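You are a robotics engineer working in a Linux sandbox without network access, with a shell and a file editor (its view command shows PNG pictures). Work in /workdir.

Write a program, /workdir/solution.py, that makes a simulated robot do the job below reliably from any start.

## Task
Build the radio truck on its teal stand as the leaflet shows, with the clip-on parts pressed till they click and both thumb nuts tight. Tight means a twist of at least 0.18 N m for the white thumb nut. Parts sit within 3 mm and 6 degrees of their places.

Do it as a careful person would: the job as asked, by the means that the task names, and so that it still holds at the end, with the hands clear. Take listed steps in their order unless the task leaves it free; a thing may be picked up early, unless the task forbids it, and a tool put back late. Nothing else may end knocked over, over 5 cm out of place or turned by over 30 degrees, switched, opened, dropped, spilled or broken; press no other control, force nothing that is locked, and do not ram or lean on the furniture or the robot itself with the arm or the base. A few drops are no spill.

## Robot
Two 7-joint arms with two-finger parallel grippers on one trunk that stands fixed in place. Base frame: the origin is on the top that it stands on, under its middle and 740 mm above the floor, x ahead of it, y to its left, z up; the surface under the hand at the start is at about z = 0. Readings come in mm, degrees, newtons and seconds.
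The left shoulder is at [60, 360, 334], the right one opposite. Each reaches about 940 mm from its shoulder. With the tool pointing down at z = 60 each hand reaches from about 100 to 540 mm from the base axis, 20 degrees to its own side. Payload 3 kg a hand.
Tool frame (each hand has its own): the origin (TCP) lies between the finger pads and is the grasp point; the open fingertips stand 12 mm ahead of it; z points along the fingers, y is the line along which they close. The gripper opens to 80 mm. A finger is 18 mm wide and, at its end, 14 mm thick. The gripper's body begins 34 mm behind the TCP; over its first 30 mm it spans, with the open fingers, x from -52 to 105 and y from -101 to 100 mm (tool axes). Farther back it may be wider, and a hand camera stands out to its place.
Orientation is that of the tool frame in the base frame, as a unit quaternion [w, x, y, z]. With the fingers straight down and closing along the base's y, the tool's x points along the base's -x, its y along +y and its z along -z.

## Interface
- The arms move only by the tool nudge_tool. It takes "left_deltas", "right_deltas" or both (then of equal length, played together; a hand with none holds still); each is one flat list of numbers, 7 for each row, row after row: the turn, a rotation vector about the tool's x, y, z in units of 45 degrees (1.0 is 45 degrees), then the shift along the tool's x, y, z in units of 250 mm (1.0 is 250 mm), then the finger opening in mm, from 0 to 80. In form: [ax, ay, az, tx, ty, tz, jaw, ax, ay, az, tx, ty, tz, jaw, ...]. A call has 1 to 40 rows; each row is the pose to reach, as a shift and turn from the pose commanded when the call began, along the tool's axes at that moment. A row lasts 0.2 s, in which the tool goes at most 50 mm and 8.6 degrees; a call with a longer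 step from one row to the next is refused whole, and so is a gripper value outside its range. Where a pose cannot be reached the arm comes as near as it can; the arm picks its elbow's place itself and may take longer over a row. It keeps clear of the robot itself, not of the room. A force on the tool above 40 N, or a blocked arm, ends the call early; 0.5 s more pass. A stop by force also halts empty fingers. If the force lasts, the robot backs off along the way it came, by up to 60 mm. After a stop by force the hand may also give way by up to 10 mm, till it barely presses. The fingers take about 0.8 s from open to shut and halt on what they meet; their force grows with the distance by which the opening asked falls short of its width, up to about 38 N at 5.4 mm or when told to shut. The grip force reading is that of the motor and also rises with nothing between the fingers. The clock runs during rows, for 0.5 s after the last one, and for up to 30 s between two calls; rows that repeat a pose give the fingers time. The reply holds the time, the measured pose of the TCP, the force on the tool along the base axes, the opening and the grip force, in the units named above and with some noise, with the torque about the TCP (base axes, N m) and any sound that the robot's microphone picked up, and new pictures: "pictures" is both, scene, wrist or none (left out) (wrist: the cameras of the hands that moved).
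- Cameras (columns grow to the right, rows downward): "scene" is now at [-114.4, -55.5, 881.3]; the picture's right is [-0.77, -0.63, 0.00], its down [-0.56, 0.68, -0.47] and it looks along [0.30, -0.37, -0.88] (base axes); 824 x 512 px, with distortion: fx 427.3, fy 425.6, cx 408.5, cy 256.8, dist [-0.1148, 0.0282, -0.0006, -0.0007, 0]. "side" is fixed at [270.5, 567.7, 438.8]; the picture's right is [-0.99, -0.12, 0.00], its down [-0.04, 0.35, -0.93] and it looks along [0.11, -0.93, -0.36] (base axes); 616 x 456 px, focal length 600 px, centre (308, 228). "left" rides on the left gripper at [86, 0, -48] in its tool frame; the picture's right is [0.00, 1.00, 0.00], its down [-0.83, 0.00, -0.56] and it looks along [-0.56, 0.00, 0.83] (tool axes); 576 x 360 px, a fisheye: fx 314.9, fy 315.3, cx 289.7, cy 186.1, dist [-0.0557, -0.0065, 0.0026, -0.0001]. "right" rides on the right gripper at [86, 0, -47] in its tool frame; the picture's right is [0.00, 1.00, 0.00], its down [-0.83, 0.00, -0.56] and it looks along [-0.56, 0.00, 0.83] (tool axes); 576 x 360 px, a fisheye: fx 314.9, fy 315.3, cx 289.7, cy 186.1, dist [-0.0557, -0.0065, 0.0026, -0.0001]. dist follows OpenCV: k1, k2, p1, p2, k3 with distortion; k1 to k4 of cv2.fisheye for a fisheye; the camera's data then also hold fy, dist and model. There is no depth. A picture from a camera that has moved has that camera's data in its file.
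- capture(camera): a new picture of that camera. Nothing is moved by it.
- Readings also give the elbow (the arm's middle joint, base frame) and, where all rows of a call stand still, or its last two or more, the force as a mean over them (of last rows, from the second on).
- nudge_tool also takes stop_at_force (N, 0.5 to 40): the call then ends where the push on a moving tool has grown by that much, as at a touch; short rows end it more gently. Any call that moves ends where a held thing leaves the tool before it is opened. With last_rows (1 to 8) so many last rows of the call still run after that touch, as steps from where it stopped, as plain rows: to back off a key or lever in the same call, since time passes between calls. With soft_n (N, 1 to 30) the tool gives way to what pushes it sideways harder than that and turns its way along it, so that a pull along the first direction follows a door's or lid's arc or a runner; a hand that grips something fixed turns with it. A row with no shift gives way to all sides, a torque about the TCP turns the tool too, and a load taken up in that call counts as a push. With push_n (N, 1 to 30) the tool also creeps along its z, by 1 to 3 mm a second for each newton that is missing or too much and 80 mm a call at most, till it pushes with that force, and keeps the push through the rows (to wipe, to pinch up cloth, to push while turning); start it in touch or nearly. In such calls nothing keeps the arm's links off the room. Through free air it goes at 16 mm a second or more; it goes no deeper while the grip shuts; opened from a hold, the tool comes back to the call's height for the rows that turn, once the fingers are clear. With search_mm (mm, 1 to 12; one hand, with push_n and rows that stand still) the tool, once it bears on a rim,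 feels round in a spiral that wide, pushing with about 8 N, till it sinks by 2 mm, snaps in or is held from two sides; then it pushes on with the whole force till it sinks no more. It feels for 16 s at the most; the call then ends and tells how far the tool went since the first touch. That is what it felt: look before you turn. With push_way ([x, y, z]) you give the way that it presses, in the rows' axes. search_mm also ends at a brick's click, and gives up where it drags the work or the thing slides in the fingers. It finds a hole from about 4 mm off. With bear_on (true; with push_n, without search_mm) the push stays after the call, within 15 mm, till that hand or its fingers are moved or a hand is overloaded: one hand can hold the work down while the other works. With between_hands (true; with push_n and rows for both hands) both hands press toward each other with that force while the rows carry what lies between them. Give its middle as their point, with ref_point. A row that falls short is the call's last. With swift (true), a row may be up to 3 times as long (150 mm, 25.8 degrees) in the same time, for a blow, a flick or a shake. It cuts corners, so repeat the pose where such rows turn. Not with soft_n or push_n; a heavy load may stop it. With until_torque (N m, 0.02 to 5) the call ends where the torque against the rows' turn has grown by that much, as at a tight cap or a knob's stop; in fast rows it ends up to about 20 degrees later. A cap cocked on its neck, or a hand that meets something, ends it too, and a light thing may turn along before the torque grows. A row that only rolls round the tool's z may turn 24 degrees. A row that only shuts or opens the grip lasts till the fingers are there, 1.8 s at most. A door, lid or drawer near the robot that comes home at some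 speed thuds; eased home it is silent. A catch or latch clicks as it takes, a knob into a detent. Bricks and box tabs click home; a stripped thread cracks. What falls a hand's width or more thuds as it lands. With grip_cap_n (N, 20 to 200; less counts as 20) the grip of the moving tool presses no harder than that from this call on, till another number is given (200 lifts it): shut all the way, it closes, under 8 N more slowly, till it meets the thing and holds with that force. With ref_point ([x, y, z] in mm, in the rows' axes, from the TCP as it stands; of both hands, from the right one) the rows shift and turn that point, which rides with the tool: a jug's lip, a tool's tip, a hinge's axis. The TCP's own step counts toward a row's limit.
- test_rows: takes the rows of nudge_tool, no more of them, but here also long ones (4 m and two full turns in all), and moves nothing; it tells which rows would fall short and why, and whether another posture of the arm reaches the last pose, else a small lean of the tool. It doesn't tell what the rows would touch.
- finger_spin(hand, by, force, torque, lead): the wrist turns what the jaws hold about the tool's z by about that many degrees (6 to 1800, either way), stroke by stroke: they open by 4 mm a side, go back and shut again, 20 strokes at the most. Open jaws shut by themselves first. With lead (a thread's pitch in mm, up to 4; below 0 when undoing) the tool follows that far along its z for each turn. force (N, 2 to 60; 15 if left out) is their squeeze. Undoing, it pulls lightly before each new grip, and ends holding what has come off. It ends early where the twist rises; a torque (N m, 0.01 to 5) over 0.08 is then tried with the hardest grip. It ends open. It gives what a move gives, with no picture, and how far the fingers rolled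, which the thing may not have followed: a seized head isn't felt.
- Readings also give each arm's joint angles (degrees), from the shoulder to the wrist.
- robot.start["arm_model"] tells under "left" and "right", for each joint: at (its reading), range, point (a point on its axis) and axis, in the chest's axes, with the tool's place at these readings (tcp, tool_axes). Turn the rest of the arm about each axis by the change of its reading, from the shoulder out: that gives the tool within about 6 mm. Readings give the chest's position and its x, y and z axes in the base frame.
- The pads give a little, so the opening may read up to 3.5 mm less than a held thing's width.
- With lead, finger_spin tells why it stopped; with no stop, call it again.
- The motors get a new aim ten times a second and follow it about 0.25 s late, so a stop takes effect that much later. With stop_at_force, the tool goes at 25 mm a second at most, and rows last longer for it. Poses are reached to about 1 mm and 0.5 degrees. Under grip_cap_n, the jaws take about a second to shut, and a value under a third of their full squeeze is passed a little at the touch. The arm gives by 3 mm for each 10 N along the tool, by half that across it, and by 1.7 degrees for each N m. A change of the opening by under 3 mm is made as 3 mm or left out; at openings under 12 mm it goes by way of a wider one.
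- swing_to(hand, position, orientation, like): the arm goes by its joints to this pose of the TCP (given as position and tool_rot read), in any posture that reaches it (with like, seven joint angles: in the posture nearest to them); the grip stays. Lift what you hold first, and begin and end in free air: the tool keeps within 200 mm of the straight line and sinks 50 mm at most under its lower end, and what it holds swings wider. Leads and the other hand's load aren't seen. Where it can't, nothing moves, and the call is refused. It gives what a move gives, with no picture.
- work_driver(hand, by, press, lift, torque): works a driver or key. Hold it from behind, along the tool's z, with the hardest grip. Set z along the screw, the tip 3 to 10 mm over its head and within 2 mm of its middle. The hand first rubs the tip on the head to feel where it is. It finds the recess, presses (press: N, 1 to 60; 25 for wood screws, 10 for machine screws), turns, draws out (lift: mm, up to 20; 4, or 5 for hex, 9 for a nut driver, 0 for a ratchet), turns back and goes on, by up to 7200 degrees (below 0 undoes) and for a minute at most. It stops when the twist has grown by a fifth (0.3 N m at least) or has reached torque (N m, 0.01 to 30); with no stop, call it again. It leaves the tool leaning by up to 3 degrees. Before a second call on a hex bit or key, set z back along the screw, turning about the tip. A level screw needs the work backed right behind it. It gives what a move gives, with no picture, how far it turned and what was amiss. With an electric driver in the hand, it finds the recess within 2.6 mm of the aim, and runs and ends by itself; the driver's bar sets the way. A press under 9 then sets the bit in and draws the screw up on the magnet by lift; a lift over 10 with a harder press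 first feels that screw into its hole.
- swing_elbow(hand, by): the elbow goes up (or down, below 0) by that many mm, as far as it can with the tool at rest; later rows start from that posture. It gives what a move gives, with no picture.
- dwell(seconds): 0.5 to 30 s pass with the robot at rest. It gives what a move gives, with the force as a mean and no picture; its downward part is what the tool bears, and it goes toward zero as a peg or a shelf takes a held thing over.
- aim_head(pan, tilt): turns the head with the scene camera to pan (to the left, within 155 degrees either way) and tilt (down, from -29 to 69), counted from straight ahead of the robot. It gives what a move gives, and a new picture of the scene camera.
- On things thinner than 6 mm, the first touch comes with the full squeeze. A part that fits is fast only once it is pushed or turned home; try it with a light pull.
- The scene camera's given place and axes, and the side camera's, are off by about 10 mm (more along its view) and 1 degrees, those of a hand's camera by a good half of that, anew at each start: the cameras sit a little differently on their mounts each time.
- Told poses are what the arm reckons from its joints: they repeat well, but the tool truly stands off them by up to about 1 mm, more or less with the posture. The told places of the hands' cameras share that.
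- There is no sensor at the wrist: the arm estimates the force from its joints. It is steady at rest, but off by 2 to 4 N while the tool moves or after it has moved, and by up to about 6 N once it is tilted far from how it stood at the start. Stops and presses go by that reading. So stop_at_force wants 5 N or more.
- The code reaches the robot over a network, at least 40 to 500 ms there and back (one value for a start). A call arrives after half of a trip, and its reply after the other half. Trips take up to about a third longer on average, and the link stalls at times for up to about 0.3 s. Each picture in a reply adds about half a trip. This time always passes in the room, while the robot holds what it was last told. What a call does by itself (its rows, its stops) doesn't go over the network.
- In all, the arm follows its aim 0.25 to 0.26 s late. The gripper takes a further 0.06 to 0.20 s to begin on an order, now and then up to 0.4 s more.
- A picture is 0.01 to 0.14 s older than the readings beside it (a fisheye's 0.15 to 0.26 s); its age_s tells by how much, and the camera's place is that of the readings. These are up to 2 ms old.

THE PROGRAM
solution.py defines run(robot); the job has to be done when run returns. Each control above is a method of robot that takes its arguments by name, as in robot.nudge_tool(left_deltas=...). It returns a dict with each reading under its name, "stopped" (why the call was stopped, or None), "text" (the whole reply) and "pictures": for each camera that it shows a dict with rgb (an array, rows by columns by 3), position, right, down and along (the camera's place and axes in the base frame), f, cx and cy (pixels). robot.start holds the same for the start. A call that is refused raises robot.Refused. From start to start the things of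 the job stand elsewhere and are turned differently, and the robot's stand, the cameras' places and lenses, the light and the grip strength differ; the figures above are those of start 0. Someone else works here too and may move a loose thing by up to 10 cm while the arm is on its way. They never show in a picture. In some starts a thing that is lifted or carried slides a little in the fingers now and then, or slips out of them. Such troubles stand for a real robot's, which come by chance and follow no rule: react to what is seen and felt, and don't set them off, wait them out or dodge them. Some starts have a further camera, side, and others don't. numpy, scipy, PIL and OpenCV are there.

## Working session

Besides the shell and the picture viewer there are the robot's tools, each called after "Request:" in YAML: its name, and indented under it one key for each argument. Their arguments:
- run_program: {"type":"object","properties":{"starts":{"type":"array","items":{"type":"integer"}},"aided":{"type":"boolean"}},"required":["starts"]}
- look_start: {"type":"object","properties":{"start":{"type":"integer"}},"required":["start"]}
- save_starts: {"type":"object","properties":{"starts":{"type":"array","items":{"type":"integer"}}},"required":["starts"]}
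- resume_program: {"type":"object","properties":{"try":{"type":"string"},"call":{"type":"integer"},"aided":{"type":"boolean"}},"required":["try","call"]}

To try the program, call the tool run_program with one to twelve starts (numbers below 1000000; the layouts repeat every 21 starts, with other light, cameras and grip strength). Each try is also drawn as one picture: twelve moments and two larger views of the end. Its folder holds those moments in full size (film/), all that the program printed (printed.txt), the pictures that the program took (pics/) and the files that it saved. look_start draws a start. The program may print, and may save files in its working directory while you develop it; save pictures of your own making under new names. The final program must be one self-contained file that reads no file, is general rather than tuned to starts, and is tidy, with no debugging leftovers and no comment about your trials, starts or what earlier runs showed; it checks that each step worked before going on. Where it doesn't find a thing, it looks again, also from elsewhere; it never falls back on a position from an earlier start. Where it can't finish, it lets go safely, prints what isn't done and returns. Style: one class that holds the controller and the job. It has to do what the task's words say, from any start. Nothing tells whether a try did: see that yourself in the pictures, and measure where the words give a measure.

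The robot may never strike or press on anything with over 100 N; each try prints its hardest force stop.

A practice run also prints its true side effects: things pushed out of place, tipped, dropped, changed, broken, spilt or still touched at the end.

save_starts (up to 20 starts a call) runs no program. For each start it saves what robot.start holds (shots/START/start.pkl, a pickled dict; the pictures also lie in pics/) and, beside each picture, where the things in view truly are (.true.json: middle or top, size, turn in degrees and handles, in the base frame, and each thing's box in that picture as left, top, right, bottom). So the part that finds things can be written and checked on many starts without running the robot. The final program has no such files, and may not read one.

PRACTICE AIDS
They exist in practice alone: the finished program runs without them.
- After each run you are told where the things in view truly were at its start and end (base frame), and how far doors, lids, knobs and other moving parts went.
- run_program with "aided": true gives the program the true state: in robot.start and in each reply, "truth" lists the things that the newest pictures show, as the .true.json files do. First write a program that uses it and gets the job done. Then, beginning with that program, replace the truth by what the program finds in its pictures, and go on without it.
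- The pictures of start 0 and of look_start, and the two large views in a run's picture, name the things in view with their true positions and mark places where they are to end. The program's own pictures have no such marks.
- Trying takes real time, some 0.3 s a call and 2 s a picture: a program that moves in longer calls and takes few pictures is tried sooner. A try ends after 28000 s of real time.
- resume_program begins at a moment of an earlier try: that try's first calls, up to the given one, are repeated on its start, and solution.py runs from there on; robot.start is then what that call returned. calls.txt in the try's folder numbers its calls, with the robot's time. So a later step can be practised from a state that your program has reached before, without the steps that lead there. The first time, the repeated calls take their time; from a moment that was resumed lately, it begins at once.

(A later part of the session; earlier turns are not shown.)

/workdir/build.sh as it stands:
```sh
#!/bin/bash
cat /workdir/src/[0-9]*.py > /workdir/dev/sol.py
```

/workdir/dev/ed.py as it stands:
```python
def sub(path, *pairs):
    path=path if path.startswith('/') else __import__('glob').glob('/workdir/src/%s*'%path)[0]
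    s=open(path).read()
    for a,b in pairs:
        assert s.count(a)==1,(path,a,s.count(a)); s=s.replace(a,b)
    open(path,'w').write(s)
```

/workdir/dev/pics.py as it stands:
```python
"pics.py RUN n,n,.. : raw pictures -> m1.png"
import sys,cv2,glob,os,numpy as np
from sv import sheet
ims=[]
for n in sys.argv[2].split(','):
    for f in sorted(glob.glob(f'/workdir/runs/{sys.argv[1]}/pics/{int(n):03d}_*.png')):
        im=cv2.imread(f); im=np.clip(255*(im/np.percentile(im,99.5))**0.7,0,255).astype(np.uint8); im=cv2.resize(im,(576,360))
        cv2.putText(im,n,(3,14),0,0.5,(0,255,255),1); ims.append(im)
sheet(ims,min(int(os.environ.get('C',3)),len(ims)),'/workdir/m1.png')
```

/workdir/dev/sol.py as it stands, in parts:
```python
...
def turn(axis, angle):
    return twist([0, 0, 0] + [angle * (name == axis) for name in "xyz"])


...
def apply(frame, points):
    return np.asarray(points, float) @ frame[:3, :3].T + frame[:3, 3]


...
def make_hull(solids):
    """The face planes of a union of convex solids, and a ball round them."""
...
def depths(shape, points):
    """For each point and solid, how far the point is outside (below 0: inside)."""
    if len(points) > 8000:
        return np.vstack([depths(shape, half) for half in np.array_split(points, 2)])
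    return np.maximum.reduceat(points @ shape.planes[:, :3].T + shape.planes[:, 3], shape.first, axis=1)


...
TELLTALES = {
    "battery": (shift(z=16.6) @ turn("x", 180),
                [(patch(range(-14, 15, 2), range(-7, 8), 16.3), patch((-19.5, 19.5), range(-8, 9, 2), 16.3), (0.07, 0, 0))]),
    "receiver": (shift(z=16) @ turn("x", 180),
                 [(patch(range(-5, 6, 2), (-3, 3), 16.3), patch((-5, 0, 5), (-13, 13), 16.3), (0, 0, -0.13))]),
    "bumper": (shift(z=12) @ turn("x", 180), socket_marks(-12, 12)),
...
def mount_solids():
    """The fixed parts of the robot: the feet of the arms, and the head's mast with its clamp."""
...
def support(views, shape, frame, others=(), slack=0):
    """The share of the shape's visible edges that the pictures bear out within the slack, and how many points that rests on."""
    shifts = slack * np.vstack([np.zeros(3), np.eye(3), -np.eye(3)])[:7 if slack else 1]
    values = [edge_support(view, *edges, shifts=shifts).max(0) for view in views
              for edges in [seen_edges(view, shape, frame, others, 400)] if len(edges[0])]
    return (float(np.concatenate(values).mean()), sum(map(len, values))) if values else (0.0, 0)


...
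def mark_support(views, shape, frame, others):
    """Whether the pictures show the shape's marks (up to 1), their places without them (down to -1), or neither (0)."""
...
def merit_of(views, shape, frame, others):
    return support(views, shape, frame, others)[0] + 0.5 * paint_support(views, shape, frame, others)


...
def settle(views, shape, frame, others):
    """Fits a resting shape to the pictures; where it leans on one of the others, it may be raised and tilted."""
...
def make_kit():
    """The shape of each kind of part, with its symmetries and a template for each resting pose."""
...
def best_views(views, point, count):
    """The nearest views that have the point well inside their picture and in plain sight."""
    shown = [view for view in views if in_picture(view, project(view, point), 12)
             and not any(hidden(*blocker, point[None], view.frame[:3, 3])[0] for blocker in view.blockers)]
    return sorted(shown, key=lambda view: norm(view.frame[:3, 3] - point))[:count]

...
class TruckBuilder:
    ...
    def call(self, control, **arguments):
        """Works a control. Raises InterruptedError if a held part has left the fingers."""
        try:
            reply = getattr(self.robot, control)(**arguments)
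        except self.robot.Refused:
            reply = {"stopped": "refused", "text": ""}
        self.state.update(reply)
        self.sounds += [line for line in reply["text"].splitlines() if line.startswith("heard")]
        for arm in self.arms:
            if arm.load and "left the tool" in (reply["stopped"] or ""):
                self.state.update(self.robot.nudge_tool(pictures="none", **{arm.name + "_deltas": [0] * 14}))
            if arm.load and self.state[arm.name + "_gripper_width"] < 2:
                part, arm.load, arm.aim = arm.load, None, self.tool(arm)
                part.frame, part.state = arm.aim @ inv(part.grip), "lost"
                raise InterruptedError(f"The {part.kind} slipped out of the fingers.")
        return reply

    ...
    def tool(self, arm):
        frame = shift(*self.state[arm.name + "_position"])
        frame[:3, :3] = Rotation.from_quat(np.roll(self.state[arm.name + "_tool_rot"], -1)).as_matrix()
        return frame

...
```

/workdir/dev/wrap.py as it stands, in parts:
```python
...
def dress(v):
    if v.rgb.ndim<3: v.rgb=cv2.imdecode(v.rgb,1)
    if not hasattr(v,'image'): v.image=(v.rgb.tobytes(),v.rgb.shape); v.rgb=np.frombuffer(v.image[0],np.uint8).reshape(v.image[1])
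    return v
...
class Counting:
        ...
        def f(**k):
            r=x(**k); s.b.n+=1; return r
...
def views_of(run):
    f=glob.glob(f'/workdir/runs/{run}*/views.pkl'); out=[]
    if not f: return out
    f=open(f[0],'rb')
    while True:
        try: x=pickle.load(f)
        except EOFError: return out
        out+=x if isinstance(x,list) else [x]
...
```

```bash
cd /workdir; ls runs | tail -60 | tr '\n' ' '; cat > dev/keyt.py <<'E'
import sys,glob
from wrap import *
kit=make_kit(); sh=kit['chassis']; R=turn('z',180)
keep=cKDTree(apply(R,sh.edges)).query(sh.edges)[0]>1.5
key=Record(**{**vars(sh),**{k:getattr(sh,k)[keep] for k in('edges','tangents','left','right','sharp')}})
print(len(keep),keep.sum())
scr=make_hull(mount_solids())
for d in sys.argv[1:]:
  for run in sorted(glob.glob(f'/workdir/runs/{d}*')):
    run=run.split('/')[-1]; vs=views_of(run)
    if not vs: continue
    out=[]
    first=[v for v in vs if any(k=='chassis' for k,_,_ in v.things)]
    if not first: continue
    T=[T for k,T,s in first[0].things if k=='chassis'][0]
    sv=[v for v in vs if v.n<first[0].n]
    sv=[dress(v) for v in best_views([dress(v) for v in sv],apply(T,sh.middle),8)]
    def mg(w,T):
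        a=settle(w,sh,T,[]); b=settle(w,sh,T@R,[])
        ka,kb=support(w,key,a,[]),support(w,key,a@R,[])
        return '%.2f|%.2f-%.2f(%d)'%(merit_of(w,sh,a,[])-merit_of(w,sh,b,[]),ka[0],kb[0],ka[1])
    out.append(mg(sv,T))
    n=0
    for v in first:
        T,s=[(T,s) for k,T,s in v.things if k=='chassis'][0] if any(k=='chassis' for k,_,_ in v.things) else (None,None)
        if s=='fitted': break
        if s=='loose' and norm(v.tool[:2,3]-T[:2,3])<70 and n<4: out.append(mg([dress(v)],T)); n+=1
    print(run,*out,flush=True)
E
cd dev; timeout 500 ../py keyt.py 077 076 075 074 | cut -c1-200
```

```text
067_start52 067_start54 067_start56 068_start52 069_start52 070_start57 070_start58 070_start59 070_start60 070_start73 070_start77 071_start43 071_start61 071_start76 071_start79 071_start80 071_start94 072_start105 072_start107 072_start108 072_start110 072_start113 072_start119 073_start109 073_start111 073_start112 073_start114 073_start116 073_start117 074_start117 075_start121 075_start130 075_start133 075_start138 075_start141 075_start144 076_start122 076_start124 076_start127 076_start132 076_start136 076_start139 077_start126 077_start128 077_start129 077_start135 077_start137 077_start140 078_start125 078_start148 078_start151 078_start152 078_start153 078_start154 078_start155 078_start157 078_start159 078_start160 078_start162 078_start163 4042 544
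077_start126 0.06|0.34-0.04(2303) 0.07|0.48--0.01(313) 0.13|0.42-0.00(311) 0.09|0.40-0.01(316) 0.12|0.47-0.02(305)
077_start128 0.08|0.33-0.01(2523) 0.11|0.48-0.02(310) 0.05|0.39-0.02(320) 0.09|0.44-0.03(295) 0.08|0.54--0.01(313)
077_start129 0.04|0.21-0.01(2400) 0.04|0.26-0.01(276) 0.04|0.27--0.01(283)
077_start135 0.04|0.24-0.04(2531) 0.10|0.41--0.00(312) 0.09|0.37-0.02(272)
077_start137 0.05|0.26-0.04(2315) 0.06|0.33-0.01(311) 0.04|0.27--0.00(267)
077_start140 0.05|0.26-0.02(2505) 0.05|0.24-0.01(312) 0.05|0.23-0.00(302)
076_start122 0.04|0.21-0.00(2332) 0.03|0.27-0.03(298) 0.03|0.29-0.03(281)
076_start124 0.05|0.27--0.00(2523) 0.03|0.33-0.00(312) 0.02|0.35-0.03(258)
076_start127 0.03|0.24-0.03(2291) 0.10|0.42-0.04(315) 0.08|0.35-0.02(265) 0.09|0.44-0.04(315) 0.07|0.39-0.03(263)
076_start132 0.05|0.23-0.03(2162) 0.04|0.24--0.01(309) 0.02|0.33-0.02(310) 0.11|0.27-0.01(309)
076_start136 0.06|0.29-0.02(2496) 0.04|0.28-0.01(311) 0.05|0.28-0.01(311) 0.05|0.31-0.01(265)
076_start139 0.04|0.21-0.01(2373) 0.01|0.13--0.05(312) 0.07|0.36-0.00(312) 0.05|0.26--0.00(310)
075_start121 0.05|0.25-0.02(2389) 0.08|0.37--0.02(310) 0.03|0.27-0.00(296)
075_start130 0.04|0.25-0.04(2443) 0.06|0.35--0.00(312) 0.11|0.31--0.01(310)
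075_start133 0.06|0.24-0.03(2363) 0.08|0.32--0.01(314) 0.11|0.35-0.02(316)
075_start138 0.04|0.21-0.01(2501) 0.05|0.28-0.02(318) 0.09|0.31-0.00(315) 0.09|0.32-0.02(315)
075_start141 0.06|0.28-0.01(2450) 0.05|0.31-0.02(310) 0.06|0.27-0.03(310) 0.01|0.24-0.01(216)
075_start144 0.05|0.26-0.01(2534) 0.07|0.41-0.02(311) 0.12|0.30-0.00(310)
```

```bash
cd /workdir/dev; cat > /tmp/e1.py <<'E'
from ed import sub
sub('20_', ('''TELLTALES = {
''','''TELLTALES = {
    "chassis": (turn("z", 180), []),
'''),
('''# A mark has points on it, points beside it, and their least difference in red over green, blue over green and brightness.
''','''# A mark has points on it, points beside it, and their least difference in red over green, blue over green and brightness.
# A part without such marks is told by the edges that it has only one way round.
'''))
sub('35_', ('''    values = []
    for view in views:
        for *patches''','''    if shape.key:
        return support(views, shape.key, frame, others)[0]
    values = []
    for view in views:
        for *patches'''),
('''    """Of the frame and its look-alike, the one that the marks speak for; in doubt, the one that has this side up."""
    return max((frame, frame @ shape.look_alike), key=lambda each: mark_support(views, shape, each, others) + 0.15 * each[2, :3] @ up)
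''','''    """Of the frame and its look-alike, the one that the marks speak for; in doubt, the one that has this side up."""
    return max((frame, frame @ shape.look_alike),
               key=lambda each: mark_support(views, shape, each, others) + 0.15 * each[2, :3] @ up + 0.02 * (each is frame))


def key_of(shape):
    """The shape with only those edges that its look-alike does not have."""
    own = cKDTree(apply(shape.look_alike, shape.edges)).query(shape.edges)[0] > 1.5
    return Record(**{**vars(shape), **{name: getattr(shape, name)[own] for name in ("edges", "tangents", "left", "right", "sharp")}})
'''),
('''        inside = depths(shape, shape.skin)
''','''        shape.key = key_of(shape) if kind in TELLTALES and not shape.marks else None
        inside = depths(shape, shape.skin)
'''))
E
PYTHONPATH=. ../py /tmp/e1.py; cd ..; ./build.sh; cat runs/078_start160/printed.txt | cut -c1-200; wc -l runs/078_start160/calls.txt; ls runs/078_start160/pics | grep png | sed 's/.png//' | sort -n | tail -110 | tr '\n' ' '
```

```text
The plain axle slipped out of the fingers.
Not fitted: roll bar, seat, exhaust, aerial, cab, beacon, beacon
875 runs/078_start160/calls.txt
498_right 524_left 526_left 528_left 533_left 535_left 539_left 544_left 546_left 548_left 551_left 555_left 560_left 567_right 569_right 571_right 575_right 577_right 580_right 584_right 586_right 588_right 591_right 597_right 600_right 602_right 604_right 609_right 611_right 614_right 619_right 621_right 623_right 626_right 642_right 648_left 650_left 652_left 657_left 659_left 662_left 668_left 670_left 672_left 675_left 691_left 695_right 697_right 700_right 704_right 712_right 714_right 717_right 722_right 724_right 726_right 736_right 812_right 817_left 819_left 821_left 823_left 826_left 839_right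 844_left 846_left 848_left 850_left 852_left 854_left 856_left 858_left 860_left 862_left 864_left 866_left 868_left 870_left 872_left 874_left 877_left 879_left 881_left 883_left 885_left 887_left 889_left 892_left 894_left 896_left 898_left 900_left 903_left 905_left 907_left 910_left 914_right 916_right 918_right 920_right 922_right 924_right 926_right 928_right 930_right 932_right 934_right 936_right 938_right 940_right 
```

View /workdir/runs/078_start160/film.png

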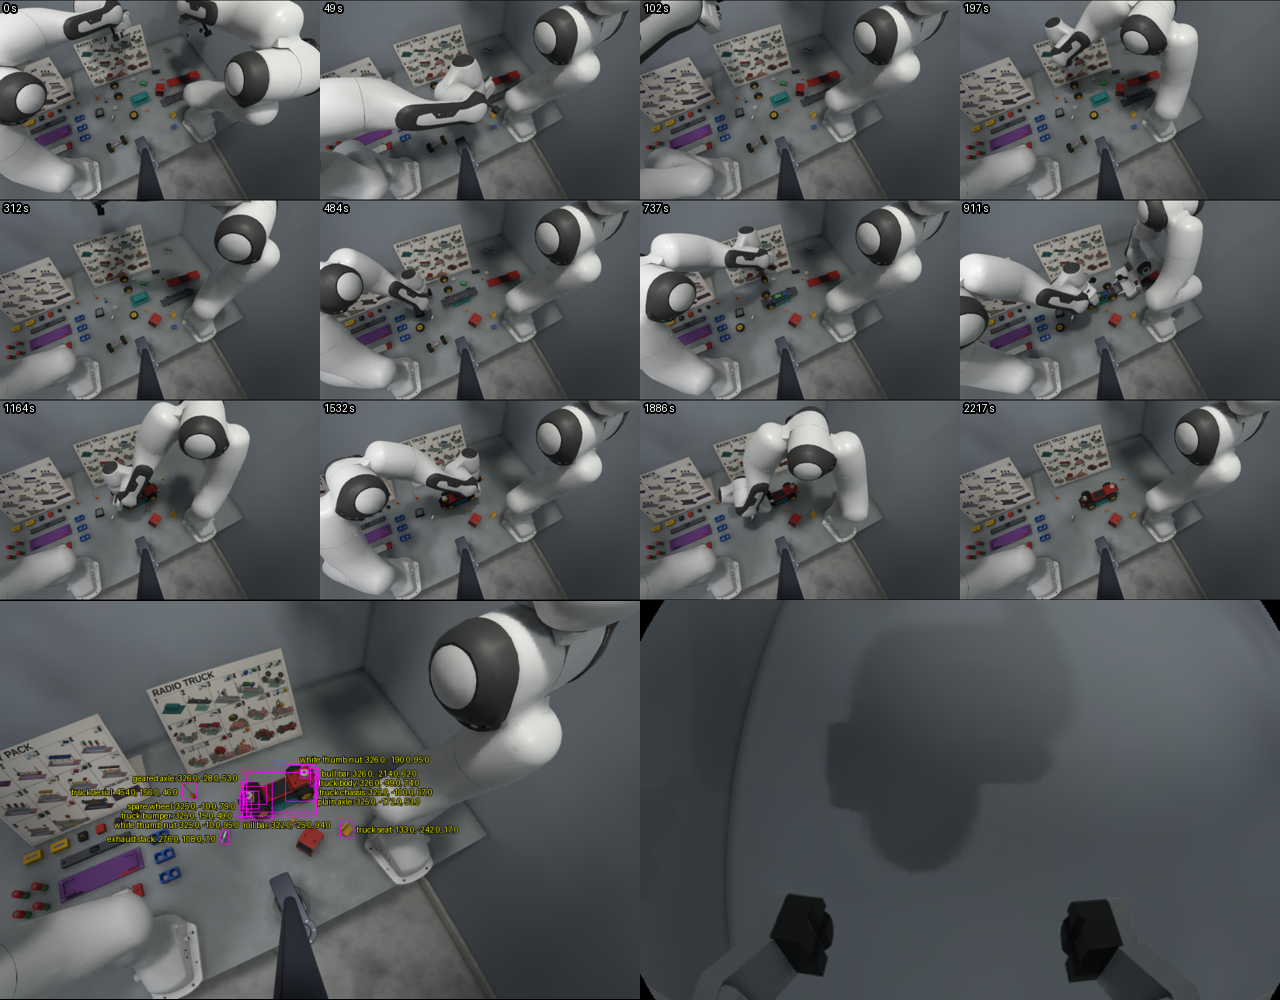

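```bash
cd /workdir/dev; ../py pics.py 078_start160 704,712,714,717,722,724,726,736,812,817,821,826,839,848,862,920; sed -n 665,800p ../runs/078_start160/calls.txt | tr '\n' ';' | sed 's/nudge_tool/n/g' | cut -c1-4000
```

```text
665 1604.9 s n;666 1606.7 s n;667 1611.4 s n;668 1613.1 s n;669 1615.0 s n;670 1616.6 s n;671 1618.3 s n;672 1619.8 s n;673 1620.9 s n;674 1622.0 s n;675 1623.9 s n;676 1628.5 s n;677 1633.3 s n;678 1638.1 s n;679 1642.8 s n;680 1647.7 s n;681 1652.5 s n;682 1657.3 s n;683 1662.0 s n;684 1666.8 s n;685 1671.6 s n;686 1676.3 s n;687 1681.1 s n;688 1685.8 s n;689 1690.6 s n;690 1695.3 s n;691 1700.1 s n;692 1704.8 s n;693 1709.6 s n;694 1714.4 s n;695 1719.1 s n;696 1723.9 s n;697 1728.7 s n;698 1733.4 s n;699 1738.2 s n;700 1743.0 s n;701 1747.7 s n;702 1752.5 s n;703 1757.2 s n;704 1762.0 s n;705 1766.7 s n;706 1771.5 s n;707 1776.2 s n;708 1781.0 s n;709 1785.7 s n;710 1790.5 s n;711 1795.2 s n;712 1799.9 s n;713 1804.7 s n;714 1809.4 s n;715 1814.2 s n;716 1819.0 s n;717 1823.7 s n;718 1828.5 s n;719 1833.2 s n;720 1838.0 s n;721 1842.7 s n;722 1847.5 s n;723 1852.2 s n;724 1857.0 s n;725 1861.7 s n;726 1866.5 s n;727 1871.3 s n;728 1876.1 s n;729 1880.8 s n;730 1885.6 s n;731 1890.3 s n;732 1895.1 s n;733 1899.8 s n;734 1904.6 s n;735 1909.3 s n;736 1914.1 s n;737 1918.8 s n;738 1923.6 s n;739 1925.2 s n;740 1927.1 s n;741 1928.8 s n;742 1930.5 s n;743 1932.0 s n;744 1933.3 s n;745 1934.6 s n;746 1935.7 s n;747 1936.8 s n;748 1940.9 s swing_to;749 1944.0 s swing_to;750 1947.1 s swing_to;751 1950.2 s swing_to;752 1951.7 s n;753 1955.5 s swing_to;754 1956.6 s n;755 1958.7 s swing_to;756 1959.8 s n;757 1962.1 s swing_to;758 1963.2 s n;759 1968.9 s swing_to;760 1972.5 s swing_to;761 1973.5 s n;762 1975.7 s n;763 1976.8 s n;764 1978.2 s n;765 1979.9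 s n;766 1981.4 s n;767 1982.7 s n;768 1983.8 s n;769 1987.1 s swing_to;770 1990.1 s swing_to;771 1992.3 s swing_to;772 1994.5 s swing_to;773 1995.8 s n;774 1998.4 s swing_to;775 2000.6 s swing_to;776 2003.6 s swing_to;777 2006.5 s swing_to;778 2008.2 s n;779 2012.2 s swing_to;780 2013.3 s n;781 2015.2 s swing_to;782 2016.3 s n;783 2018.7 s swing_to;784 2019.7 s n;785 2023.1 s swing_to;786 2024.2 s n;787 2025.6 s swing_to;788 2026.7 s n;789 2028.9 s swing_to;790 2030.0 s n;791 2031.6 s swing_to;792 2032.7 s n;793 2035.2 s swing_to;794 2036.3 s n;795 2037.7 s swing_to;796 2038.8 s n;797 2040.7 s swing_to;798 2041.8 s n;799 2043.8 s swing_to;800 2044.9 s n;
```

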